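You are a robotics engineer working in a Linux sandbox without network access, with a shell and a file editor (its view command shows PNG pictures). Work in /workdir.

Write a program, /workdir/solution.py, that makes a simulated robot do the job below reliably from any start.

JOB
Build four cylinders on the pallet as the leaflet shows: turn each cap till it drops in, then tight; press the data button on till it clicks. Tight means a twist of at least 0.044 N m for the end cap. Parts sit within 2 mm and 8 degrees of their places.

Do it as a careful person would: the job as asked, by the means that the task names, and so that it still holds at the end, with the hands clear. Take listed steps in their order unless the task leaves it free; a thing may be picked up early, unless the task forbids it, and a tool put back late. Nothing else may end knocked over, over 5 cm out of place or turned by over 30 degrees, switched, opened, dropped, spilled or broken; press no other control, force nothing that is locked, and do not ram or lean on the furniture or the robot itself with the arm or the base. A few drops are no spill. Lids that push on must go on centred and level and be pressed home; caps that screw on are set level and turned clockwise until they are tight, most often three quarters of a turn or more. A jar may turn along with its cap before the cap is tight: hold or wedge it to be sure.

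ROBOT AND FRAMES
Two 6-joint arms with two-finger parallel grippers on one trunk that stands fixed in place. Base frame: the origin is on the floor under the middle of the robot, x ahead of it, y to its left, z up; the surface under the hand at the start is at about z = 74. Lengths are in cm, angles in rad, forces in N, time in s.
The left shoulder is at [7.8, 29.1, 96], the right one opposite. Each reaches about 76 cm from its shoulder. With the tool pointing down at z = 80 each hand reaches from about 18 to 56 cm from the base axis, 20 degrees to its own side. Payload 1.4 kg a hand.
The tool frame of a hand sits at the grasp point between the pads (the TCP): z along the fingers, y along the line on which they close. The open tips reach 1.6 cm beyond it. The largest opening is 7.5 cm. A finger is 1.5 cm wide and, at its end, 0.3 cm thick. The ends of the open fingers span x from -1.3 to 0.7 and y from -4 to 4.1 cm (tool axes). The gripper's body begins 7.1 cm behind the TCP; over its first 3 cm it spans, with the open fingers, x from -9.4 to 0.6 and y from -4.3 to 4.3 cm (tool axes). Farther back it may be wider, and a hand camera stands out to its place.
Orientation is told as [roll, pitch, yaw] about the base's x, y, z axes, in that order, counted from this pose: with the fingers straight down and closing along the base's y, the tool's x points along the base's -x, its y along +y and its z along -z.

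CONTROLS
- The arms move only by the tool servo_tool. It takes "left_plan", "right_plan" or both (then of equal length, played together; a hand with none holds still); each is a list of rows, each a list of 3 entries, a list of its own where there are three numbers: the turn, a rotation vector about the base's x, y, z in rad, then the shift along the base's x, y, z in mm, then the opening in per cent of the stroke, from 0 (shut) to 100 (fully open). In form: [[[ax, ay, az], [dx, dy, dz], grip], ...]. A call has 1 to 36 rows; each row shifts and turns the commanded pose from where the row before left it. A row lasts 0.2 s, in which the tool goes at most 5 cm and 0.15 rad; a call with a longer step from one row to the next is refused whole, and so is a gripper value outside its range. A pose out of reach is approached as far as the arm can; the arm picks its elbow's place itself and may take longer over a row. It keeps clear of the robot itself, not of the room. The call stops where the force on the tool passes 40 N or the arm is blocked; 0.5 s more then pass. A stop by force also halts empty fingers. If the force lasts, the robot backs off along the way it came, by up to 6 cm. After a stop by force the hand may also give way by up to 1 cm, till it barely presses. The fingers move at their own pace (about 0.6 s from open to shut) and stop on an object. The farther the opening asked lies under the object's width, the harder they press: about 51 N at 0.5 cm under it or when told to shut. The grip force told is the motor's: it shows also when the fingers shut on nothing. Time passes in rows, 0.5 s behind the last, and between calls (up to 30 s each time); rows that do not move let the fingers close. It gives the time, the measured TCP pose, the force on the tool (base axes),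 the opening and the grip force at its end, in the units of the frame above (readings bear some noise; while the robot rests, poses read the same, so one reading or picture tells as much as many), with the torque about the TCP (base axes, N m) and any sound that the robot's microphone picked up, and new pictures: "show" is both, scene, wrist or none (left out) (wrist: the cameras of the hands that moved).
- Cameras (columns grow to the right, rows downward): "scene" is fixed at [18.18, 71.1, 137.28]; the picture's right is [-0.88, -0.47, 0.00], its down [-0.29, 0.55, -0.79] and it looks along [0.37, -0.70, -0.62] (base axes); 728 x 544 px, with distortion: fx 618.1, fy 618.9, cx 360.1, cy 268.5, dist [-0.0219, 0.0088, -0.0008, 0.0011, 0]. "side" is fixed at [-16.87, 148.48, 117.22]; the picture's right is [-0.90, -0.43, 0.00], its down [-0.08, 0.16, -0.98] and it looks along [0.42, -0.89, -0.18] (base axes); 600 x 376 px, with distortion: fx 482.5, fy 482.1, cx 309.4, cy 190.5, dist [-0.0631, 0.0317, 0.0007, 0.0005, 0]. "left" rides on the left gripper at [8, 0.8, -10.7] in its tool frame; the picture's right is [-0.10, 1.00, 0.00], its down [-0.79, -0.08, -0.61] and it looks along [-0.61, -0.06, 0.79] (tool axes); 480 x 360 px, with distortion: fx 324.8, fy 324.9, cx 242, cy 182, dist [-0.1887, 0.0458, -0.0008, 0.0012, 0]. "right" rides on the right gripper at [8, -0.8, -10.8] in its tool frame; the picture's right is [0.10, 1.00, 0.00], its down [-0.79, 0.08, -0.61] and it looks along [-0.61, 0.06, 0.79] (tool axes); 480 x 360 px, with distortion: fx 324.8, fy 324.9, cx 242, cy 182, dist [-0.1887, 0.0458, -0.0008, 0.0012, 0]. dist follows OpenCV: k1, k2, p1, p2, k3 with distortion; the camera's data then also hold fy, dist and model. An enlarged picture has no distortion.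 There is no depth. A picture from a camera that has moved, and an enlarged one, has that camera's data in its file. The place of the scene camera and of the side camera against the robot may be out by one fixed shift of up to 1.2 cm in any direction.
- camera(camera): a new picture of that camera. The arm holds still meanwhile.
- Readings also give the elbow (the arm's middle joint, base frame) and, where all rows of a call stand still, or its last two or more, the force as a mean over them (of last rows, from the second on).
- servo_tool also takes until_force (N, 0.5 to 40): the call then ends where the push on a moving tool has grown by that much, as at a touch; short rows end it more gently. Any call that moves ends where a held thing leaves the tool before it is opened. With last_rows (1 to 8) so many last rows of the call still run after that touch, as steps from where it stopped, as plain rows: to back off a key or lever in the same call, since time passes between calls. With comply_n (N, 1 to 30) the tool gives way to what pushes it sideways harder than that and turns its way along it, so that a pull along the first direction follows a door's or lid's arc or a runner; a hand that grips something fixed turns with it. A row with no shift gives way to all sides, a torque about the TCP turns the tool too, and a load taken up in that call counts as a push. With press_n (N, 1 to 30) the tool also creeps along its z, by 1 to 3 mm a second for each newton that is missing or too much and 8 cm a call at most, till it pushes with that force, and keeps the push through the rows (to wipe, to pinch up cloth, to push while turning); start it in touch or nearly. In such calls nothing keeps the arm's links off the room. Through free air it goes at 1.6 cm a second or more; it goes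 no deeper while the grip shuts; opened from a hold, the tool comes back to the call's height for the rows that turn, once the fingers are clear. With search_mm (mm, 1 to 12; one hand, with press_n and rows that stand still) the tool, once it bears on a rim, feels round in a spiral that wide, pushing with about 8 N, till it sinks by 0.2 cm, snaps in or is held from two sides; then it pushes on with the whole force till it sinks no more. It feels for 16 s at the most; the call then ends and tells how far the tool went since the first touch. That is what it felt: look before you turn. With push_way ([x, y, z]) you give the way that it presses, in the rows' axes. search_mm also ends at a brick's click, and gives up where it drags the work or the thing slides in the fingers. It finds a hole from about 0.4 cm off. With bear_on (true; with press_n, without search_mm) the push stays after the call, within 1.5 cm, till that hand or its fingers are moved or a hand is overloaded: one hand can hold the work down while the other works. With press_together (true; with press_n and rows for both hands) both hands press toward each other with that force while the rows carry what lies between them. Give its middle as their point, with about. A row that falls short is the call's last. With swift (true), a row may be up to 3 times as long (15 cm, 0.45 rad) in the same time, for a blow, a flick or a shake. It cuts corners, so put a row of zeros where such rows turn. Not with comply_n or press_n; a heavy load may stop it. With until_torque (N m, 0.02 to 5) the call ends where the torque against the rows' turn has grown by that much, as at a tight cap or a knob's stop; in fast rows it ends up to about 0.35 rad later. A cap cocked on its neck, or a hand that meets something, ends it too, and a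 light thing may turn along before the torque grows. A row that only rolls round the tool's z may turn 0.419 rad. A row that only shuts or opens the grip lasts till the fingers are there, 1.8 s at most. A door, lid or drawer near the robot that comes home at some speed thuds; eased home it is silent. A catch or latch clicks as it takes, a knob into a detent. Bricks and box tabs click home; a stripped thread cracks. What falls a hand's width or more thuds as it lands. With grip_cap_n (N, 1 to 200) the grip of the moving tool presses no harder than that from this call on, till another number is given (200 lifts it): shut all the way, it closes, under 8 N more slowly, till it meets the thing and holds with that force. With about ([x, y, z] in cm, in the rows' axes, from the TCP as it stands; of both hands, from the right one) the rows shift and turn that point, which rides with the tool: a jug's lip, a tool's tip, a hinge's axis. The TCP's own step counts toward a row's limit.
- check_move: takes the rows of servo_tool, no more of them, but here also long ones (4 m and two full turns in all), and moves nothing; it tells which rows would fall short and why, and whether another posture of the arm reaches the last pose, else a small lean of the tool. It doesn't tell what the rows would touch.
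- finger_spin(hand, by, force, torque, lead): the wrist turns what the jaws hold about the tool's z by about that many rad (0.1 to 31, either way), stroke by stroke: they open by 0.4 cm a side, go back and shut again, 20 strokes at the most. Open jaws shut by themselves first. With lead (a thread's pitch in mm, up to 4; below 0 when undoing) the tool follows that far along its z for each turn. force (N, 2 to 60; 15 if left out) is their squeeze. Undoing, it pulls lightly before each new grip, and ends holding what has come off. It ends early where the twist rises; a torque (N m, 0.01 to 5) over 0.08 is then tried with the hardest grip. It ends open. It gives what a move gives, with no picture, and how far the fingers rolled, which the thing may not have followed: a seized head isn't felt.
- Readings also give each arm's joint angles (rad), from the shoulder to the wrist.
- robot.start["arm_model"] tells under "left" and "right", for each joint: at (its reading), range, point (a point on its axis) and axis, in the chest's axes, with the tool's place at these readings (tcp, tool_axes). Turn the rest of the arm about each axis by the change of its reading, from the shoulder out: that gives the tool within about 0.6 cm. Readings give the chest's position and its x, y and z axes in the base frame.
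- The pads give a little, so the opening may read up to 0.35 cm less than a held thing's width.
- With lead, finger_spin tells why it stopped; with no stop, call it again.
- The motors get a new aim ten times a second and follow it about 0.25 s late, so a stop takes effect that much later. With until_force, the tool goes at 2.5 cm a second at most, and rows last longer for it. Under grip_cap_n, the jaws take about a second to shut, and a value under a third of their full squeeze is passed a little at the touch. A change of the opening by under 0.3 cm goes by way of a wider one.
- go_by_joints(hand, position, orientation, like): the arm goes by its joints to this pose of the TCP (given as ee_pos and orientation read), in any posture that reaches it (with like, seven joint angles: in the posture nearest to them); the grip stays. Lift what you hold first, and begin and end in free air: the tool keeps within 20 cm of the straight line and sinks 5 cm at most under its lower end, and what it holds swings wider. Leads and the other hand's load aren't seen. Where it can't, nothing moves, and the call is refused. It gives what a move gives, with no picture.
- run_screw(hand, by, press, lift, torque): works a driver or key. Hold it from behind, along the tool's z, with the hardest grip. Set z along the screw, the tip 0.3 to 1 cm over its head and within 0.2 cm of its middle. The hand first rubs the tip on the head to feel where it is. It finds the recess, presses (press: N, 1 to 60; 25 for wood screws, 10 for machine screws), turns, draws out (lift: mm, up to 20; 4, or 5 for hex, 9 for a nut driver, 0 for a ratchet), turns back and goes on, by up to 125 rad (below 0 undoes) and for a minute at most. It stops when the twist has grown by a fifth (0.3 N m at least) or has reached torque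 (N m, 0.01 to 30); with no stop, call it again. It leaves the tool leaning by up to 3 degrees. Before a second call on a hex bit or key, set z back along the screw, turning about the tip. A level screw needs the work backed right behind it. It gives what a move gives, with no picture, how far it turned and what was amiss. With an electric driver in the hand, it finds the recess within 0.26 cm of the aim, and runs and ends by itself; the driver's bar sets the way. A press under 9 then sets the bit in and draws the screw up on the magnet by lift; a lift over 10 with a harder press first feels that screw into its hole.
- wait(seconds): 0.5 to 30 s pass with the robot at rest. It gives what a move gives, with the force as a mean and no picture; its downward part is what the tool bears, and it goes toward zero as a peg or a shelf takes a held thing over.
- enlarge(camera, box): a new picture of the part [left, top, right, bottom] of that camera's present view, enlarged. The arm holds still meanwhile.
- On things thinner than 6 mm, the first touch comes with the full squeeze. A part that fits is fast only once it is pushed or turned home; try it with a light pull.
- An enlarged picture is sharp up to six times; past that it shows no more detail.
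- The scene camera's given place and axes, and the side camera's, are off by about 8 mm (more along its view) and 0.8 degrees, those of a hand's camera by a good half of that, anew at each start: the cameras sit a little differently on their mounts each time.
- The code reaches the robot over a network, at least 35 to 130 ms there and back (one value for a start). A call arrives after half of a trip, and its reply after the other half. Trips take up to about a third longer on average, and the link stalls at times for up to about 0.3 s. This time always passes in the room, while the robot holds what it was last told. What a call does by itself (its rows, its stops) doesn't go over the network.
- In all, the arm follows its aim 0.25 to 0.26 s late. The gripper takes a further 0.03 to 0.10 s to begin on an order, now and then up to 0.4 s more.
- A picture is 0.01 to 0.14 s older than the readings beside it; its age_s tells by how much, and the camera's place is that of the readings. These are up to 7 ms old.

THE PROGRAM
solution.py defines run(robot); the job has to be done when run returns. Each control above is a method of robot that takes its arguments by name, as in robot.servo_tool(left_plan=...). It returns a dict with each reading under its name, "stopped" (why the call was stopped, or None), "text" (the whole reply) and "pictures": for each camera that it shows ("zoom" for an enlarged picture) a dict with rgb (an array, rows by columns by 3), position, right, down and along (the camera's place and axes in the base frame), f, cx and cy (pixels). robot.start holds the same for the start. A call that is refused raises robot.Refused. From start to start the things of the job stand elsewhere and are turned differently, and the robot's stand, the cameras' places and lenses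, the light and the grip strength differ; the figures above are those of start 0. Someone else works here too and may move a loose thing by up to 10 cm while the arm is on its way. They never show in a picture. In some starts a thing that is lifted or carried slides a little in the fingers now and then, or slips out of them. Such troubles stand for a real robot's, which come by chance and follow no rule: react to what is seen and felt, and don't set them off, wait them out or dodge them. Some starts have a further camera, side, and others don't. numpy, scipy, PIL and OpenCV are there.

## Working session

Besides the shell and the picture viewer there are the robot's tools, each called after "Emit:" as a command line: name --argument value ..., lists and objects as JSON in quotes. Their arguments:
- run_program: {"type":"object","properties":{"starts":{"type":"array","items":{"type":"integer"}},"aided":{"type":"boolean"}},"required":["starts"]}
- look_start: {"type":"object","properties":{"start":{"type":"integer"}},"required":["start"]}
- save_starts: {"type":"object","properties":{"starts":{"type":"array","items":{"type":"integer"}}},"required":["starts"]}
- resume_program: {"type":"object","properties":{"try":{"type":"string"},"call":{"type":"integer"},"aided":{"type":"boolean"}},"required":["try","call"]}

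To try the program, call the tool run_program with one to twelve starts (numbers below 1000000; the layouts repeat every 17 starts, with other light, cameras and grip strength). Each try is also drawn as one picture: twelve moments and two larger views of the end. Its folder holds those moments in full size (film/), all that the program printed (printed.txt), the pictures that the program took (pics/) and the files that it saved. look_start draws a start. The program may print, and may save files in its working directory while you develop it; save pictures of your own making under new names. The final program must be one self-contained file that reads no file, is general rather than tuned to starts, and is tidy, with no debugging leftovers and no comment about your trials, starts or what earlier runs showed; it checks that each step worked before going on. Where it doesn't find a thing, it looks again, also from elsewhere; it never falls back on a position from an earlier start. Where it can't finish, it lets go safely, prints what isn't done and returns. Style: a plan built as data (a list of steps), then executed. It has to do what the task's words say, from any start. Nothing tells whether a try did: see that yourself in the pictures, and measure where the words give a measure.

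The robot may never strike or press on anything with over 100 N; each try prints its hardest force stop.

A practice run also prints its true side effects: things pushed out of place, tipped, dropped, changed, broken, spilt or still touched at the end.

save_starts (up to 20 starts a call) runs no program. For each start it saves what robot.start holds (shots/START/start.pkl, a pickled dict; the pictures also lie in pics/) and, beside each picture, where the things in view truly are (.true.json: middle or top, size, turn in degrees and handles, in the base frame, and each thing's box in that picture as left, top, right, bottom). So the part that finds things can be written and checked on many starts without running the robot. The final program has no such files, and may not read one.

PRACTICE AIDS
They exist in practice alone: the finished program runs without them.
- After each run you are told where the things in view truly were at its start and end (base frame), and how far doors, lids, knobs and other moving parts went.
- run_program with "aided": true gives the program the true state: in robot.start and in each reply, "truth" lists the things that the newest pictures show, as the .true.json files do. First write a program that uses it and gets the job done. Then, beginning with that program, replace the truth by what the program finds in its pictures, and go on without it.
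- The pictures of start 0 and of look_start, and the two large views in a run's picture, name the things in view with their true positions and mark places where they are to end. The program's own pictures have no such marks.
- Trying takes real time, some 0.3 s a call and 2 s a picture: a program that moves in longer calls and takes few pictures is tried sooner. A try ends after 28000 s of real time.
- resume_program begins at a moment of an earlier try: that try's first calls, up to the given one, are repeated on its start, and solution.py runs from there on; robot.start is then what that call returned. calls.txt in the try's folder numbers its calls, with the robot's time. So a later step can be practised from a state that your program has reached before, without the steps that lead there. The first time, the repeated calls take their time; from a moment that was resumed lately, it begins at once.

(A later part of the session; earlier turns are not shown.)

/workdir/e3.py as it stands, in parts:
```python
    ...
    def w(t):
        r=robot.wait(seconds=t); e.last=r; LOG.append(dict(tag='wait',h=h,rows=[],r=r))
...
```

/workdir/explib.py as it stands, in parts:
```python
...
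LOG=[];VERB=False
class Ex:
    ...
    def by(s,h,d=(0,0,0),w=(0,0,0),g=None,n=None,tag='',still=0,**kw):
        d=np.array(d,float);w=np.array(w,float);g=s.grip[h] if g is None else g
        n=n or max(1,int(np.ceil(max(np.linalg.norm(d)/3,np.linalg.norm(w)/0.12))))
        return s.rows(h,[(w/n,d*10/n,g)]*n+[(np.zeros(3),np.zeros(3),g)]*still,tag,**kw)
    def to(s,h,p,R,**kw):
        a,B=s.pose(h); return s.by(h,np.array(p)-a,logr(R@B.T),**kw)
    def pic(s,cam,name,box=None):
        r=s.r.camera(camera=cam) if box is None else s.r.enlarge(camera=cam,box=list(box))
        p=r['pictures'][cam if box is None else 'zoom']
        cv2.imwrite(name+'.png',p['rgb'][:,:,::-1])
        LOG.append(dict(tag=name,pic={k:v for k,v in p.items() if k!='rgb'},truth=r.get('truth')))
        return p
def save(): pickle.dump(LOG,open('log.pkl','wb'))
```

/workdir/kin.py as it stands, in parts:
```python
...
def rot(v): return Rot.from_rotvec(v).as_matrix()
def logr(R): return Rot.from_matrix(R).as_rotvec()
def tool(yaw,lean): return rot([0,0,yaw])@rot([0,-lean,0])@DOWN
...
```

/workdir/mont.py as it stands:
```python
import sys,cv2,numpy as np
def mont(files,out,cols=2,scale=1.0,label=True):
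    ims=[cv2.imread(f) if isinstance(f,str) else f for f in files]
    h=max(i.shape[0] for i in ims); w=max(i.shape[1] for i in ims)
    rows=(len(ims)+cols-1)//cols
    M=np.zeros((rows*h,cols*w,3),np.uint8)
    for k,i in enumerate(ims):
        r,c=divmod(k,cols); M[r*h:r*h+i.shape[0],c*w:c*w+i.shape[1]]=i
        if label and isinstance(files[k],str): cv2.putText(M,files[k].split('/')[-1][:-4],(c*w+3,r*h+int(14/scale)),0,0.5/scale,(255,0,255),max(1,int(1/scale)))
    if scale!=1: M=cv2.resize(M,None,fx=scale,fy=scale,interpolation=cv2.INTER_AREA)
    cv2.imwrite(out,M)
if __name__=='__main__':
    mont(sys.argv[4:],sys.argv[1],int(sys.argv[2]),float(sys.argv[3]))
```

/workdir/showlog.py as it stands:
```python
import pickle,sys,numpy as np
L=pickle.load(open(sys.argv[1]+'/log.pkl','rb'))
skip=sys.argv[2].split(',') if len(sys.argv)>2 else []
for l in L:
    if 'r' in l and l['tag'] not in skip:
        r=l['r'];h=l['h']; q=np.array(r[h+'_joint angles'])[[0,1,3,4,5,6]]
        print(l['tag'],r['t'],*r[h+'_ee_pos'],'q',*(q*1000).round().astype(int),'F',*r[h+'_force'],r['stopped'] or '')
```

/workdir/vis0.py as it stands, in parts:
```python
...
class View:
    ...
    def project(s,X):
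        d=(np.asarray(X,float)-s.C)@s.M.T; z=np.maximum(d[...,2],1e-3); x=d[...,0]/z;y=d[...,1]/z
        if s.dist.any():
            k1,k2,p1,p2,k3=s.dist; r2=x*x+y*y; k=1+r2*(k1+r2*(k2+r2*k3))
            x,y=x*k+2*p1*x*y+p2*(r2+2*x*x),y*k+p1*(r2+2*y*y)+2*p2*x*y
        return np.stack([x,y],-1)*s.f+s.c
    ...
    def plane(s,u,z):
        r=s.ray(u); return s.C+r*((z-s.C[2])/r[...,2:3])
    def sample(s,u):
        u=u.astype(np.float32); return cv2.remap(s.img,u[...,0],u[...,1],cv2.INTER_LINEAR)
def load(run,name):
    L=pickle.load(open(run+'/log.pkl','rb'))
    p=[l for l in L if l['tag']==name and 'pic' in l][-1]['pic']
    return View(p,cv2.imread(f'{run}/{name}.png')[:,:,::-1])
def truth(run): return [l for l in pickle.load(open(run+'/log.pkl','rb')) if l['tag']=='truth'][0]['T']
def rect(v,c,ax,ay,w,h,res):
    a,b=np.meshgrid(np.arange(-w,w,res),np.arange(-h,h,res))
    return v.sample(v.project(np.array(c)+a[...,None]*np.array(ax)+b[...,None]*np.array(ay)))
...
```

```bash
cd /workdir; python3 showlog.py $(ls -d runs/* | tail -1) up
```

```text
above 1.8 37.96 6.14 88.25 q 637 609 1405 1026 1574 42 F -6.4 4.7 -0.6 
wait 3.4 37.99 6.06 88.28 q 639 609 1403 1026 1574 44 F -1.1 1.0 -0.1 
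wait 4.9 37.99 6.06 88.27 q 639 609 1403 1026 1574 44 F -0.7 1.0 0.2 
wait 6.5 37.99 6.05 88.27 q 639 609 1403 1026 1574 44 F -1.7 1.2 0.7 
zero5 8.1 37.99 6.05 88.27 q 639 609 1403 1026 1574 44 F 0.0 1.4 -0.4 
zero5 9.7 37.99 6.05 88.27 q 639 609 1403 1026 1574 44 F -1.3 0.8 0.3 
zero5 11.3 37.98 6.04 88.26 q 639 609 1403 1026 1574 44 F -1.3 0.4 -1.3 
zero5 12.9 37.98 6.04 88.26 q 639 609 1403 1026 1574 44 F -0.8 0.1 -0.5 
wait 14.4 37.98 6.04 88.26 q 639 609 1403 1025 1574 44 F 0.3 0.5 0.1 
wait 16.0 37.98 6.04 88.26 q 639 609 1403 1025 1574 44 F -1.4 0.2 1.2 
wait 17.6 37.98 6.04 88.26 q 639 609 1403 1025 1574 44 F -0.5 0.9 0.5 
grip 18.8 38.02 6.1 88.1 q 637 614 1400 1026 1573 40 F -1.3 0.6 -0.5 
zero1 19.5 38.02 6.1 88.1 q 637 614 1400 1026 1573 40 F -2.2 0.8 1.3 
zero1 20.3 38.02 6.1 88.1 q 637 614 1400 1026 1573 40 F -1.1 0.6 -0.1 
zero1 21.1 38.02 6.1 88.1 q 637 614 1400 1026 1573 40 F -1.7 1.4 0.0 
zero1 21.9 38.02 6.1 88.1 q 637 616 1400 1026 1573 40 F -1.4 1.1 -1.0 
down2 23.8 38.09 6.08 88.2 q 637 616 1395 1030 1573 40 F 0.9 -1.0 1.7 
down2 25.8 38.07 6.05 88.27 q 639 613 1396 1030 1573 40 F 0.3 -0.3 0.7 
down2 27.7 38.04 6.04 88.25 q 639 613 1398 1028 1573 40 F 0.2 -0.8 0.3 
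down2 29.7 37.98 5.99 88.24 q 641 613 1400 1028 1573 42 F 2.7 -2.4 0.8 
down2 31.6 37.87 6.01 88.18 q 642 613 1401 1028 1573 42 F 2.1 -1.5 1.7 
down6 34.4 38.01 5.93 88.31 q 641 613 1395 1031 1573 42 F -0.2 -0.9 1.3 
down6 37.1 37.95 6.04 88.21 q 641 613 1400 1028 1573 42 F 1.5 -1.9 -0.2 
down6 39.8 37.96 5.97 88.27 q 641 613 1398 1030 1573 42 F 0.3 -0.1 -0.5 
down6 42.6 38.02 6.07 88.33 q 639 613 1396 1031 1573 42 F 3.2 -1.9 1.7 
down6 45.3 38.04 5.98 88.35 q 641 613 1393 1031 1573 42 F -0.5 0.0 -0.3 
down15 49.9 37.91 6.0 88.17 q 641 613 1401 1028 1573 42 F 2.2 -1.9 1.3 
down15 54.4 38.01 5.97 88.33 q 641 613 1395 1031 1573 42 F -0.5 0.3 1.1 
down15 59.1 37.94 6.02 88.26 q 641 613 1398 1031 1573 42 F 0.3 -0.3 0.6 
down15 63.6 37.93 6.03 88.22 q 641 613 1398 1031 1573 42 F -3.8 2.4 0.0 
down15 68.2 37.96 5.94 88.21 q 642 614 1396 1030 1573 42 F 1.4 -0.6 0.6 
downUF 70.9 38.01 5.94 88.29 q 641 614 1395 1031 1573 42 F 0.0 0.2 1.3 
downUF 73.7 37.91 6.09 88.21 q 639 613 1400 1031 1573 42 F -3.7 2.6 0.9 
downUF 76.4 37.93 6.01 88.22 q 641 611 1401 1028 1573 42 F 3.3 -1.4 1.8 
downUF 79.2 37.89 6.14 88.13 q 639 613 1403 1026 1573 42 F -4.5 3.0 0.5 
```

```bash
cd /workdir
cat > e4.py <<'EOF'
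def run(robot):
    e=Ex(robot)
    T=robot.start['truth']; T=T['things'] if isinstance(T,dict) else T
    LOG.append(dict(tag='truth',T=T))
    todo=[('left',T[1]),('left',T[2]),('left',T[10]),('left',T[11]),('right',T[15]),('right',T[9]),('right',dict(name='data button',centre=[24,-5,75]))]
    e.to('right',[25,-30,98],tool(0,0.1))
    for i,(h,t) in enumerate(todo):
        if i==4: e.to('left',[25,30,98],tool(0,0.1))
        c=np.array(t['centre']); b=np.array([6,30 if h=='left' else -30])
        az=np.arctan2(*(c[:2]-b)[::-1]); u=np.array([np.cos(az),np.sin(az),0])
        for k,(lean,z,back) in enumerate([(0.0,81,0),(0.55,80.5,-1)]):
            e.to(h,np.r_[c[:2],90],tool(az,lean))
            e.to(h,np.r_[c[:2],z]+back*u,tool(az,lean))
            r=robot.camera(camera=h); TT=r['truth']; TT=TT['things'] if isinstance(TT,dict) else TT
            cand=[q for q in TT if q['name']==t['name'] or ('button' in q['name'] and 'button' in t['name'])]
            if not cand: print(t['name'],[q['name'] for q in TT]); e.pic(h,f'p{i}_{k}'); continue
            q=min(cand,key=lambda q:np.linalg.norm(np.array(q['centre'])-c)); x0,y0,x1,y1=q['box']
            if i==6: print(q)
            m=np.array([x0+x1,y0+y1])/2; w=max(40,(y1-y0)*0.75,(x1-x0)*.6)
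            e.pic(h,f'p{i}_{k}',[m[0]-w,max(0,m[1]-.75*w),m[0]+w,max(0,m[1]-.75*w)+1.5*w])
        e.by(h,[0,0,10])
    save()
EOF
cat kin.py explib.py e4.py > solution.py
```

```text
(no output)
```

Emit:
run_program --starts '[9]' --aided true

```text
start 9: the program crashed; ended at 5 s after 4 calls; force stops 0; side effects: none; picture: runs/006_start9/film.png
truly, at the start (base frame, cm): workpiece pallet middle [34.6, 1.5, 76.4], turned 2.0 degrees; wide-bore barrel middle [37.9, 26.3, 75.2], turned 56.0 degrees; large piston middle [28.4, 19.0, 75.1], turned 149.0 degrees; coil spring middle [23.4, -20.6, 74.8], turned -116.0 degrees; narrow-bore barrel middle [35.4, 18.0, 75.2], turned 169.0 degrees; small piston middle [43.8, 10.6, 75.1], turned 83.0 degrees; coil spring middle [49.7, -5.7, 74.8], turned -9.0 degrees; wide-bore barrel middle [55.1, 24.2, 75.2], turned 78.0 degrees; large piston middle [54.8, 7.8, 75.1], turned -77.0 degrees; coil spring middle [40.3, -27.1, 74.8], turned -78.0 degrees; narrow-bore barrel middle [44.4, 19.5, 75.2], turned 81.0 degrees; small piston middle [23.5, 17.3, 75.1], turned 146.0 degrees; coil spring middle [48.0, -25.3, 74.8], turned 140.0 degrees; end cap middle [38.9, -32.9, 74.4], turned 28.0 degrees; end cap middle [28.7, -13.6, 74.4], turned 57.0 degrees; end cap middle [40.9, -17.8, 74.4], turned -72.0 degrees
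truly, at the end (base frame, cm): workpiece pallet middle [34.6, 1.5, 76.4], turned 2.0 degrees; wide-bore barrel middle [37.9, 26.3, 75.2], turned 56.0 degrees; large piston middle [28.4, 19.0, 75.1], turned 149.0 degrees; coil spring middle [23.4, -20.6, 74.8], turned -116.0 degrees; narrow-bore barrel middle [35.4, 18.0, 75.2], turned 169.0 degrees; small piston middle [43.8, 10.6, 75.1], turned 83.0 degrees; coil spring middle [49.7, -5.7, 74.8], turned -9.0 degrees; wide-bore barrel middle [55.1, 24.2, 75.2], turned 78.0 degrees; large piston middle [54.8, 7.8, 75.1], turned -77.0 degrees; coil spring middle [40.3, -27.1, 74.8], turned -78.0 degrees; narrow-bore barrel middle [44.4, 19.5, 75.2], turned 81.0 degrees; small piston middle [23.5, 17.3, 75.1], turned 146.0 degrees; coil spring middle [48.0, -25.3, 74.8], turned 140.0 degrees; end cap middle [38.9, -32.9, 74.4], turned 28.0 degrees; end cap middle [28.7, -13.6, 74.4], turned 57.0 degrees; end cap middle [40.9, -17.8, 74.4], turned -72.0 degrees
Traceback (most recent call last):
  File "solution.py", line 74, in run
    q=min(cand,key=lambda q:np.linalg.norm(np.array(q['centre'])-c)); x0,y0,x1,y1=q['box']
                                                                                  ~^^^^^^^
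KeyError: 'box'
```

```bash
cd /workdir; R=$(ls -d runs/* | tail -1); python3 mont.py view/a.png 4 0.85 $R/p?_?.png
```

```text
[ WARN:0@0.009] global loadsave.cpp:275 findDecoder imread_('runs/006_start9/p?_?.png'): can't open/read file: check file path/integrity
Traceback (most recent call last):
  File "/workdir/mont.py", line 13, in <module>
    mont(sys.argv[4:],sys.argv[1],int(sys.argv[2]),float(sys.argv[3]))
    ~~~~^^^^^^^^^^^^^^^^^^^^^^^^^^^^^^^^^^^^^^^^^^^^^^^^^^^^^^^^^^^^^^
  File "/workdir/mont.py", line 4, in mont
    h=max(i.shape[0] for i in ims); w=max(i.shape[1] for i in ims)
  File "/workdir/mont.py", line 4, in <genexpr>
    h=max(i.shape[0] for i in ims); w=max(i.shape[1] for i in ims)
          ^^^^^^^
AttributeError: 'NoneType' object has no attribute 'shape'
```

View /workdir/view/a.png

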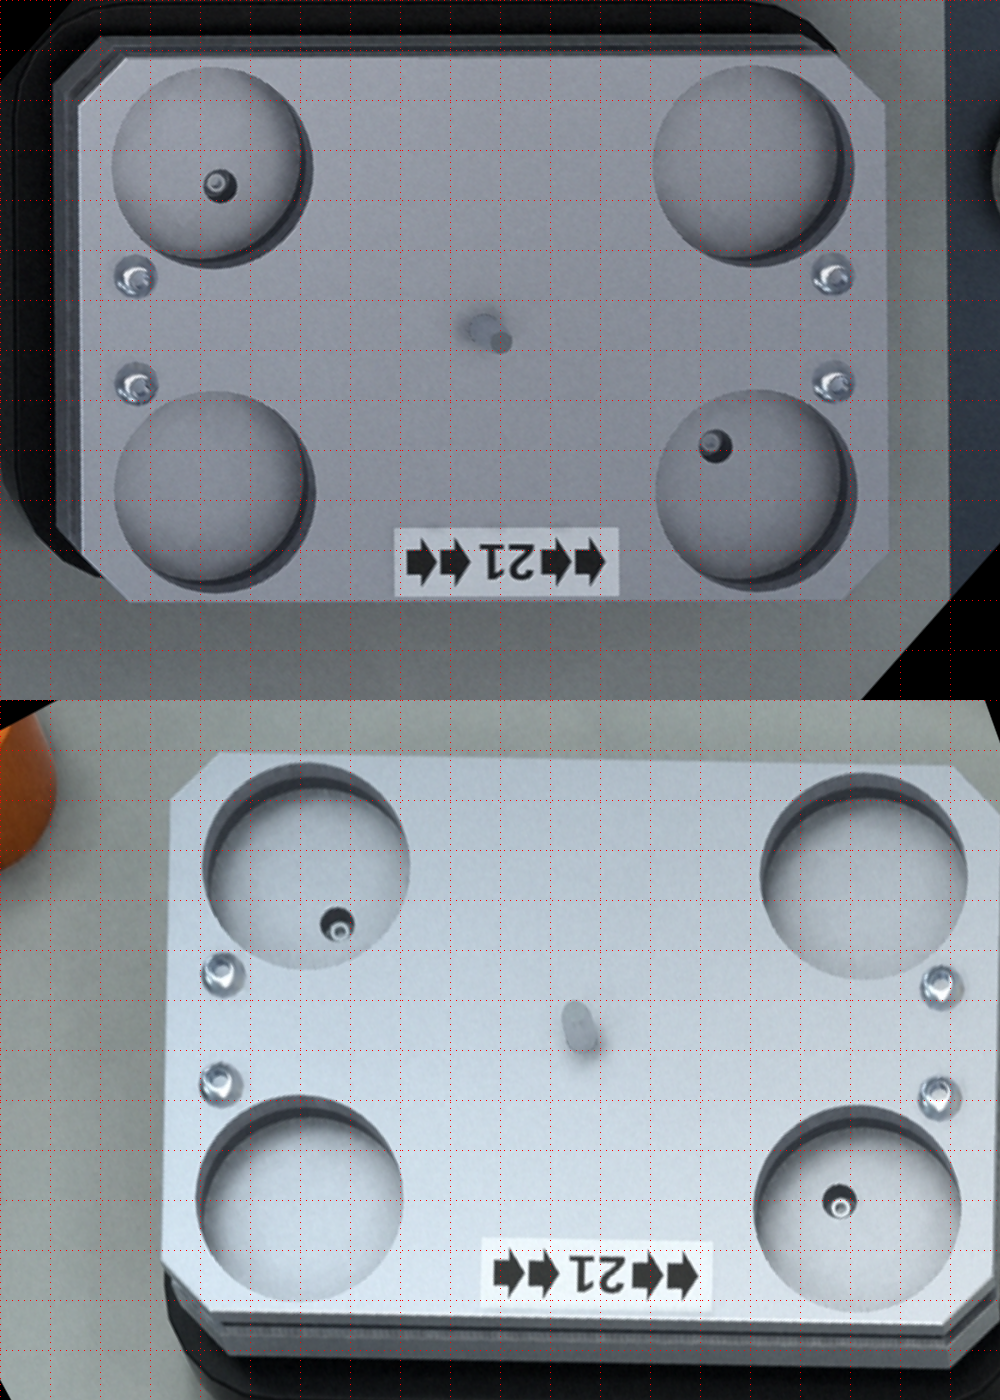

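```bash
cd /workdir; cat > e4.py <<'EOF'
def blob(P,name,c):
    hsv=cv2.cvtColor(cv2.GaussianBlur(P['rgb'],(0,0),1),cv2.COLOR_RGB2HSV); H,S,V=[hsv[...,i].astype(int) for i in range(3)]
    m=(S>(60 if 'spring' in name else 100))&(V>40)&((H<90)|(H>160))
    if 'cap' in name: m=(S<40)&(V>np.percentile(V,80)+25)
    m=cv2.morphologyEx(m.astype(np.uint8),cv2.MORPH_CLOSE,np.ones((7,7)))
    n,l,st,ce=cv2.connectedComponentsWithStats(m)
    u=View(P).project(np.array(c,float))
    k=min([i for i in range(1,n) if 150<st[i,4]<12000],key=lambda i:np.linalg.norm(ce[i]-u),default=None)
    if k is None: return u[0]-40,u[1]-40,u[0]+40,u[1]+40
    return st[k,0],st[k,1],st[k,0]+st[k,2],st[k,1]+st[k,3]
def run(robot):
    e=Ex(robot)
    T=robot.start['truth']; T=T['things'] if isinstance(T,dict) else T
    LOG.append(dict(tag='truth',T=T))
    todo=[('left',T[1]),('left',T[2]),('left',T[10]),('left',T[11]),('right',T[15]),('right',T[9]),('right',dict(name='data button',centre=[BX,BY,75]))]
    e.to('right',[25,-30,98],tool(0,0.1))
    for i,(h,t) in enumerate(todo):
        if i==4: e.to('left',[25,30,98],tool(0,0.1))
        c=np.array(t['centre']); b=np.array([6,30 if h=='left' else -30])
        az=np.arctan2(*(c[:2]-b)[::-1]); u=np.array([np.cos(az),np.sin(az),0])
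        for k,(lean,z,back) in enumerate([(0.0,80.5,2.5),(0.55,80.5,2.5)]):
            e.to(h,np.r_[c[:2],90],tool(az,lean))
            e.to(h,np.r_[c[:2],z]+back*u,tool(az,lean))
            P=e.pic(h,f'f{i}_{k}')
            x0,y0,x1,y1=blob(P,t['name'],c)
            if i==6 and k==0: print([q for q in LOG[-1]['truth'] if 'button' in q['name']])
            m=np.array([x0+x1,y0+y1])/2; w=max(40,(y1-y0)*0.75,(x1-x0)*.6)
            e.pic(h,f'p{i}_{k}',[m[0]-w,max(0,m[1]-.75*w),m[0]+w,max(0,m[1]-.75*w)+1.5*w])
        e.by(h,[0,0,10])
    save()
EOF
B=$(python3 -c "
from vis0 import *
d=pickle.load(open('shots/9/start.pkl','rb'));print('BX,BY=%.1f,%.1f'%tuple(View(d['pictures']['scene']).plane([1011-728,254],75)[:2]))"); echo $B
(cat kin.py; grep -v '^from kin' vis0.py; cat explib.py e4.py; echo $B) > solution.py
```

```text
BX,BY=23.7,-6.6
```

Emit:
run_program --starts '[9]' --aided true

```text
start 9: the program ran to its end; ended at 61 s after 65 calls; force stops 0; side effects: none; picture: runs/007_start9/film.png
truly, at the start (base frame, cm): workpiece pallet middle [34.6, 1.5, 76.4], turned 2.0 degrees; wide-bore barrel middle [37.9, 26.3, 75.2], turned 56.0 degrees; large piston middle [28.4, 19.0, 75.1], turned 149.0 degrees; coil spring middle [23.4, -20.6, 74.8], turned -116.0 degrees; narrow-bore barrel middle [35.4, 18.0, 75.2], turned 169.0 degrees; small piston middle [43.8, 10.6, 75.1], turned 83.0 degrees; coil spring middle [49.7, -5.7, 74.8], turned -9.0 degrees; wide-bore barrel middle [55.1, 24.2, 75.2], turned 78.0 degrees; large piston middle [54.8, 7.8, 75.1], turned -77.0 degrees; coil spring middle [40.3, -27.1, 74.8], turned -78.0 degrees; narrow-bore barrel middle [44.4, 19.5, 75.2], turned 81.0 degrees; small piston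 middle [23.5, 17.3, 75.1], turned 146.0 degrees; coil spring middle [48.0, -25.3, 74.8], turned 140.0 degrees; end cap middle [38.9, -32.9, 74.4], turned 28.0 degrees; end cap middle [28.7, -13.6, 74.4], turned 57.0 degrees; end cap middle [40.9, -17.8, 74.4], turned -72.0 degrees
truly, at the end (base frame, cm): workpiece pallet middle [34.6, 1.5, 76.4], turned 2.0 degrees; wide-bore barrel middle [37.9, 26.3, 75.2], turned 56.0 degrees; large piston middle [28.4, 19.0, 75.1], turned 149.0 degrees; coil spring middle [23.4, -20.6, 74.8], turned -116.0 degrees; narrow-bore barrel middle [35.4, 18.0, 75.2], turned 169.0 degrees; small piston middle [43.8, 10.6, 75.1], turned 83.0 degrees; coil spring middle [49.7, -5.7, 74.8], turned -9.0 degrees; wide-bore barrel middle [55.1, 24.2, 75.2], turned 78.0 degrees; large piston middle [54.8, 7.8, 75.1], turned -77.0 degrees; coil spring middle [40.3, -27.1, 74.8], turned -78.0 degrees; narrow-bore barrel middle [44.4, 19.5, 75.2], turned 81.0 degrees; small piston middle [23.5, 17.3, 75.1], turned 146.0 degrees; coil spring middle [48.0, -25.3, 74.8], turned 140.0 degrees; end cap middle [38.9, -32.9, 74.4], turned 28.0 degrees; end cap middle [28.7, -13.6, 74.4], turned 57.0 degrees; end cap middle [40.9, -17.8, 74.4], turned -72.0 degrees
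[]
```

```bash
cd /workdir; R=$(ls -d runs/* | tail -1); rm view/a.png; python3 mont.py view/a.png 4 0.85 $R/p?_?.png
```

```text
(no output)
```

View /workdir/view/a.png

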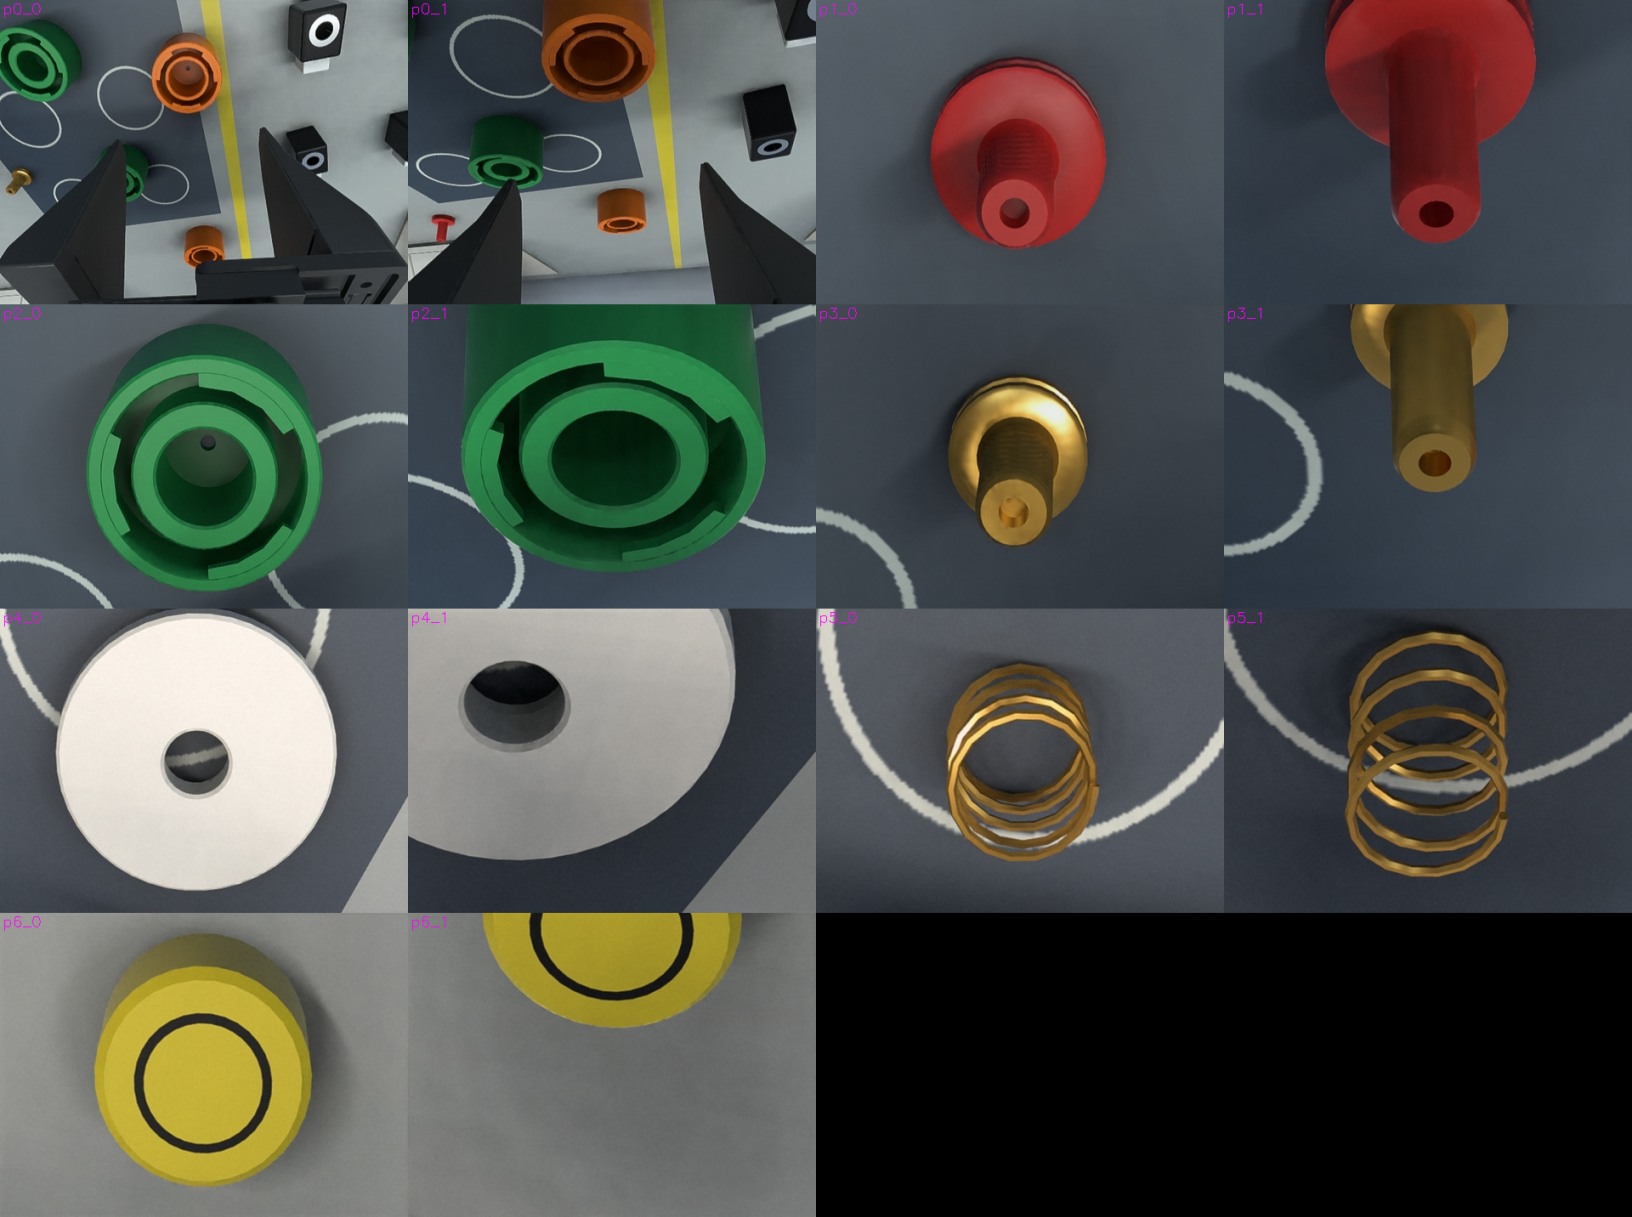

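```bash
cd /workdir; cat > fit0.py <<'EOF'
from vis0 import *
from scipy.ndimage import gaussian_filter1d
def unit(v): return v/np.maximum(np.linalg.norm(v,axis=-1,keepdims=True),1e-9)
def profiles(v,u,n,reach):
    s=np.arange(-reach-3,reach+3.01,0.5); t=n[:,::-1]*[1,-1]
    pr=sum(v.sample(u[:,None]+s[None,:,None]*n[:,None]+k*t[:,None]) for k in (-1.5,0,1.5))/3
    return s,pr
def edges(v,P,T,O,pol,reach):
    u=v.project(P); t=unit(v.project(P+0.01*T)-u); n=t[:,::-1]*[1,-1]
    n*=np.sign(((v.project(P+0.01*O)-u)*n).sum(1))[:,None]
    s,pr=profiles(v,u,n,reach)
    g=gaussian_filter1d(pr,2.0,axis=1,order=1)*2
    m=np.where(pol[:,None]==0,np.linalg.norm(g,axis=2)/1.7,pol[:,None]*g.mean(2))
    pk=np.zeros_like(m,bool); pk[:,1:-1]=(m[:,1:-1]>=m[:,:-2])&(m[:,1:-1]>m[:,2:])&(m[:,1:-1]>1.0)
    sc=np.where(pk,np.sqrt(np.abs(m))*np.exp(-(s/reach)**2*1.5)*(abs(s)<=reach),0); k=np.clip(sc.argmax(1),1,len(s)-2); i=np.arange(len(k))
    a,b,c=m[i,k-1],m[i,k],m[i,k+1]; d=s[k]+0.25*(a-c)/np.minimum(a-2*b+c,-1e-6)
    H,W=v.img.shape[:2]; ok=(sc[i,k]>0)&(u[:,0]>5)&(u[:,1]>5)&(u[:,0]<W-6)&(u[:,1]<H-6)
    return u+np.where(ok,d,0)[:,None]*n,n,ok
def fit(model,x0,sig,sched,dbg=None):
    x=np.array(x0,float); x0=x.copy(); sig=np.array(sig,float)
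    for reach in sched:
        S=model(x); E=[edges(v,P,T,O,pol,reach) for v,P,T,O,pol in S]
        res=lambda x:np.concatenate([((s[0].project(s[1])-e[0])*e[1]).sum(1) for s,e in zip(model(x),E)])
        ok=np.concatenate([e[2] for e in E]); r=res(x)
        J=np.stack([(res(x+1e-4*np.eye(len(x))[i])-r)/1e-4 for i in range(len(x))],1); d=np.zeros(len(x))
        for c in (reach,reach/2,reach/3,reach/4):
            c=max(c,0.6); w=ok/(1+((r+J@d)/c)**2)**2/c**2
            A=J.T@(J*w[:,None])+np.diag(sig**-2); d=-np.linalg.solve(A,J.T@(w*r)+(x-x0)/sig**2)
        x+=d
    r=res(x)
    if dbg:
        ims=[]
        for (v,P,*_),e in zip(model(x),E):
            im=cv2.resize(v.img,None,fx=2,fy=2)
            for a,b,o in zip(v.project(P),e[0],e[2]):
                cv2.circle(im,tuple(int(q) for q in (a*2+0.5).round()),1,(0,255,255) if o and np.linalg.norm(a-b)<1 else (255,0,255),-1)
            ims.append(np.clip(im,0,255).astype(np.uint8)[:,:,::-1])
        from mont import mont
        mont(ims,dbg[0],dbg[1],dbg[2])
    return x,np.sqrt(np.diag(np.linalg.inv(A))),(ok&(abs(r)<1)).sum()/len(ok),np.median(abs(r[ok]))
def ring(c,r,z,pol=0,a0=0,a1=2*np.pi,n=40):
    a=a0+(np.arange(n)+.5)/n*(a1-a0); O=np.stack([np.cos(a),np.sin(a),0*a],1)
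    return np.r_[c,z]+r*O,np.stack([-O[:,1],O[:,0],0*a],1),O,np.full(n,pol)
def line(a,b,o,pol=0,n=20):
    a=np.array(a,float);b=np.array(b,float); P=a+((np.arange(n)+.5)/n)[:,None]*(b-a)
    return P,np.tile(unit(b-a),(n,1)),np.tile(np.array(o,float),(n,1)),np.full(n,pol)
def place(v,L,p,R):
    P,T,O,pol=[np.concatenate(q) for q in zip(*L)]
    return v,P@R.T+p,T@R.T,O@R.T,pol
EOF
cat > geo1.py <<'EOF'
from fit0 import *
def pal(g):
    dx,dy,r,hx,hy,ch,lx0,lx1,ly0,ly1=g; L=[]
    for sx in (1,-1):
        for sy in (1,-1):
            L.append(ring([sx*dx,sy*dy],r,0,1))
            L.append(line([sx*hx,sy*(hy-ch),0],[sx*(hx-ch),sy*hy,0],[sx,sy,0],0,6))
    for s in (1,-1):
        L+= [line([s*hx,-hy+ch,0],[s*hx,hy-ch,0],[s,0,0]),line([-hx+ch,s*hy,0],[hx-ch,s*hy,0],[0,s,0])]
    L+=[line([lx0,ly0,0],[lx0,ly1,0],[-1,0,0],-1,10),line([lx1,ly0,0],[lx1,ly1,0],[1,0,0],-1,10),line([lx0,ly0,0],[lx1,ly0,0],[0,-1,0],-1,5),line([lx0,ly1,0],[lx1,ly1,0],[0,1,0],-1,5)]
    return L
G=[3.28,5.5,2.04,5.5,8.2,1.0,4.05,5.42,-1.82,2.75]
def coarse(v,p,R,rng=2.5):
    # search shift/yaw in the rectified image
    ex,ey=R[:,0],R[:,1]; res=0.05
    im=rect(v,p,ex,ey,6+rng,9+rng,res).mean(2); im=cv2.GaussianBlur(im,(0,0),1.5)
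    gx,gy=cv2.Sobel(im,5,1,0),cv2.Sobel(im,5,0,1); m=np.hypot(gx,gy)+10; gx/=m;gy/=m
    a,b=np.meshgrid(np.arange(-2.3,2.3,res),np.arange(-2.3,2.3,res)); rr=np.hypot(a,b)+1e-6; k=np.exp(-((rr-2.04)/0.1)**2)
    sc=cv2.filter2D(gx,-1,(k*a/rr).astype('f'))+cv2.filter2D(gy,-1,(k*b/rr).astype('f'))
    sc=cv2.dilate(sc,np.ones((7,7)))
    n=int(rng/res);tot=0
    for sx in(1,-1):
        for sy in (1,-1):
            cx=int((6+rng+sx*3.28)/res);cy=int((9+rng+sy*5.5)/res); tot=tot+sc[cy-n:cy+n,cx-n:cx+n]
    tot=cv2.GaussianBlur(tot,(0,0),2);iy,ix=np.unravel_index(tot.argmax(),tot.shape)
    return p+ex*(ix-n)*res+ey*(iy-n)*res
def fitpal(v,p,R,dbg=None,c=True):
    if c: p=coarse(v,p,R)
    L=pal(G)
    x,s,q,e=fit(lambda x:[place(v,L,p+x[:3],rot(x[3:])@R)],np.zeros(6),[1,1,1,.06,.06,.06],[12,12,8,8,5,5,3,2] if c else [10,6,3,2],dbg)
    return p+x[:3],rot(x[3:])@R,q,e
if __name__=='__main__':
    VS=[]
    for s in (1,8,15):
        run=f'runs/004_start{s}'; t=truth(run)[0]
        for n in ['t0']+[f'w{k}' for k in range(6)]:
            v=load(run,n); p0=np.r_[t['centre'][:2],78.1]; R0=rot([0,0,np.radians(t['yaw'])])
            p,R,q,e=fitpal(v,p0,R0)
            if n!='t0':
                v=load(run,'wz'+n[1]); p,R,q,e=fitpal(v,p,R,c=False)
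            print(s,n,(p-p0).round(2),np.degrees(logr(R@R0.T)).round(2),round(q,2),round(e,2))
            if e<0.5: VS.append((v,p,R))
    def model(x):
        L=pal(x[:10]); return [place(v,L,p+x[10+6*i:13+6*i],rot(x[13+6*i:16+6*i])@R) for i,(v,p,R) in enumerate(VS)]
    sig=np.r_[[.1]*10,[.3,.3,.3,.02,.02,.02]*len(VS)]; sig[1]=1e-4
    x,s,q,e=fit(model,np.r_[G,np.zeros(6*len(VS))],sig,[4,3,2,2]); print(x[:10].round(3),s[:10].round(3),q,e)
EOF
python3 geo1.py
```

```text
1 t0 [-0.04 -0.26 -1.2 ] [0.04 0.63 0.15] 0.96 0.25
1 w0 [-0.4   2.22  0.18] [ 2.11 -1.03 -0.58] 0.09 0.55
1 w1 [-0.09 -0.97  0.89] [-2.23 -3.24  1.54] 0.7 0.14
1 w2 [ 0.05 -1.44  0.89] [-2.2  -2.33  1.23] 0.6 0.29
1 w3 [-0.65 -2.12 -0.25] [ 0.63 -2.31  0.8 ] 0.13 0.78
1 w4 [-1.99  1.74 -0.73] [ 0.59 -2.47 -1.15] 0.06 0.77
1 w5 [-0.37 -1.07  0.82] [-2.48 -2.85  1.27] 0.48 0.17
8 t0 [-0.09  0.76  1.04] [ 0.58  0.3  -0.5 ] 0.36 0.38
8 w0 [-1.08 -0.79  0.78] [2.06 5.83 1.66] 0.48 0.15
8 w1 [-0.8  -0.84  0.41] [1.76 6.09 1.45] 0.47 0.11
8 w2 [-0.89 -0.53  1.07] [2.67 4.88 1.11] 0.55 0.11
8 w3 [-0.89 -0.77  0.23] [1.62 4.66 2.72] 0.48 0.16
8 w4 [-0.92 -0.78 -0.13] [1.04 4.08 3.29] 0.48 0.16
8 w5 [-0.73 -0.72  0.64] [2.23 5.26 1.49] 0.47 0.12
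15 t0 [ 1.84 -0.44  1.04] [ 0.02 -0.1  -1.13] 0.9 0.19
15 w0 [-1.79  1.29 -0.41] [ 2.32  5.69 -3.31] 0.54 0.15
15 w1 [0.05 0.17 0.78] [-0.21  2.46 -3.11] 0.5 0.12
15 w2 [-0.41  0.39  0.53] [ 0.27  2.84 -3.35] 0.63 0.11
15 w3 [-0.16  0.33  0.3 ] [ 0.74  2.1  -3.42] 0.6 0.2
15 w4 [-0.21  0.32  0.05] [ 1.28  1.74 -3.55] 0.66 0.2
15 w5 [-0.19  0.1   0.59] [ 0.1   2.83 -3.29] 0.57 0.24
[ 3.291  5.5    2.047  5.53   8.203  0.98   4.037  5.527 -1.885  2.7  ] [0.001 0.    0.001 0.002 0.002 0.004 0.004 0.004 0.005 0.005] 0.6173469387755102 0.12060319660872698
```

```bash
cd /workdir; cat > geo2.py <<'EOF'
from fit0 import *
import sys
pi=np.pi
def rev(v,p,R,E):
    c=(v.C-p)@R; az=np.arctan2(c[1],c[0]); dist=np.hypot(c[0],c[1]); L=[]
    for e in E:
        if e[0]=='flank':
            _,r,z0,z1,pol=e; b=np.arccos(min(r/dist,.99))
            for s in(1,-1):
                o=np.array([np.cos(az+s*b),np.sin(az+s*b),0]); L.append(line(r*o+[0,0,z0],r*o+[0,0,z1],o,pol,12))
        else:
            k,r,z,pol=e[:4]; w=e[4] if len(e)>4 else 1.3
            a0,a1={'all':(0,2*pi),'near':(az-w,az+w),'far':(az+pi-w,az+pi+w)}[k]
            L.append(ring([0,0],r,z,pol,a0,a1,60 if k=='all' else 30))
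    return place(v,L,p,R)
def barrel(g):
    H,ri,zi,rb,zb,rt,ch=g
    return [('flank',2,0.2,H-.2,0),('near',2,0.03,0),('far',rt,H,0),('near',2,H-ch,0),('all',ri,zi,-1),('all',rb,zb,1)]
def piston(R):
    def f(g):
        rs,zh,rh,rt,zt=g
        return [('flank',rs,0.9,2.0,0),('near',R,0.02,0),('far',R,zh,0,1.5),('all',rh,2.2,1),('far',rt,zt,0)]
    return f
def cap(g):
    rt,zb,rh,rh2,zh2=g
    return [('all',rt,0.8,-1),('near',2,zb,0),('all',rh,0.8,1),('all',rh2,zh2,1)]
def button(g):
    R,H,r1,r2,zc=g
    return [('flank',R,0.2,H-.3,0),('near',R,0.02,0),('all',r1,H,-1),('all',r2,H,1),('far',R,H-zc,0),('near',R,H-zc,-0)]
def go(name,f,G,sg,items):
    VS=[]
    for run,n,uv,z in items:
        v=load(run,n); VS.append([v,v.plane(np.array(uv,float),74+z)-[0,0,z],np.eye(3)])
    k=len(G)
    def model(x): return [rev(v,p+x[k+5*i:k+3+5*i],rot(np.r_[x[k+3+5*i:k+5+5*i],0])@R,f(x[:k])) for i,(v,p,R) in enumerate(VS)]
    x=np.r_[G,np.zeros(5*len(VS))]
    x,*_=fit(model,x,np.r_[np.full(k,1e-4),[1,1,1,.05,.05]*len(VS)],[25,25,18,12,12,8,8])
    x,s,q,e=fit(model,x,np.r_[sg,[1,1,1,.05,.05]*len(VS)],[12,8,8,6,4,4,3,2],(f'view/g_{name}.png',3,0.5))
    print(name,x[:k].round(3),s[:k].round(3),round(q,2),round(e,2)); 
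    for i,(v,p,R) in enumerate(VS): print('   ',(p+x[k+5*i:k+3+5*i]).round(2),np.degrees(x[k+3+5*i:k+5+5*i]).round(1))
A='runs/007_start9';S='runs/002_start0'
def z(run,n):
    import os
    return run,n
import vis0
_l=vis0.load
def load(run,n):
    if run==S:
        k=['leaf','leaf1','leaf2','leaf3','leaf4','pal','b1','b2','b3','b4','b5'].index(n)+1
        return View(json.load(open(f'{run}/pics/{k:03d}_zoom.json')),cv2.imread(f'{run}/{n}.png')[:,:,::-1])
    return _l(run,n)
k=1/.85
P=lambda x,y:((x%408)*k,(y%304.3)*k)
if __name__=='__main__':
  go('green',barrel,[2.5,1.25,2.4,0.85,2.4,1.96,.05],[1e-4,.1,.2,.1,.2,.1,.1],[(A,'p2_0',P(205,473),2.5),(A,'p2_1',P(613,455),2.5),(S,'b2',(146,251),2.5)])
  go('orange',barrel,[2.5,1.25,2.4,1.05,2.4,1.96,.05],[1e-4,.1,.2,.1,.2,.1,.1],[(S,'b1',(349,220),2.5),(S,'b3',(512,256),2.5)])
  go('red',piston(1.0),[.38,.45,.16,.38,2.15],[.05,.1,.05,.05,.1],[(A,'p1_0',P(1015,212),2.2),(A,'p1_1',P(1436,214),2.2),(S,'b3',(198,237),2.2)])
  go('brass',piston(0.8),[.38,.45,.16,.38,2.15],[.05,.1,.05,.05,.1],[(A,'p3_0',P(1014,512),2.2),(A,'p3_1',P(1435,462),2.2),(S,'b4',(383,333),2.2)])
  go('cap',cap,[1.96,.45,.5,.45,.75],[.1,.2,.1,.1,.1],[(A,'p4_0',P(197,763),.8),(A,'p4_1',P(514,705),.8),(S,'b4',(184,264),.8)])
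  go('button',button,[1.1,1.5,.6,.68,.1],[1e-4,.3,.1,.1,.1],[(A,'p6_0',P(203,1083),1.5),(S,'b5',(409,200),1.5)])
EOF
python3 geo2.py; python3 mont.py view/a.png 1 0.8 view/g_{green,red,cap,button}.png
```

```text
green [2.5   1.224 2.33  0.836 2.273 1.983 0.03 ] [0.    0.001 0.006 0.001 0.006 0.004 0.008] 0.91 0.14
    [44.06 19.81 73.87] [1.4 0.1]
    [44.39 19.64 73.58] [1.  0.3]
    [58.83 37.78 73.07] [-0.  -0.2]
orange [2.5   1.274 2.294 1.048 2.283 2.011 0.049] [0.    0.002 0.007 0.002 0.007 0.006 0.009] 0.98 0.14
    [32.41 20.   72.51] [ 0.3 -0.2]
    [39.67 14.21 72.52] [0.4 0. ]
red [0.412 0.435 0.159 0.352 2.198] [0.001 0.017 0.001 0.002 0.004] 0.88 0.15
    [28.25 19.3  73.39] [ 1.1 -0.1]
    [28.57 19.01 73.39] [1.  0.2]
    [46.54 16.6  72.21] [0.4 0.1]
brass [0.413 0.408 0.159 0.352 2.196] [0.002 0.018 0.001 0.002 0.005] 0.86 0.13
    [23.41 17.58 73.42] [ 0.8 -0.5]
    [23.74 17.36 73.33] [ 0.6 -0.3]
    [36.81 -9.11 72.25] [-0.4 -0.2]
cap [2.003 0.491 0.464 0.464 0.8  ] [0.002 0.007 0.001 0.001 0.001] 0.88 0.07
    [ 40.97 -17.97  74.59] [-1.9  2. ]
    [ 40.82 -18.11  73.92] [-2.3  1.3]
    [ 42.43 -10.31  72.97] [ 0.2 -0.1]
button [1.1   1.326 0.6   0.696 0.11 ] [0.    0.007 0.001 0.001 0.002] 0.97 0.08
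    [23.59 -7.92 74.64] [-2.4  0.7]
    [45.95 39.55 73.28] [ 0.4 -0. ]
```

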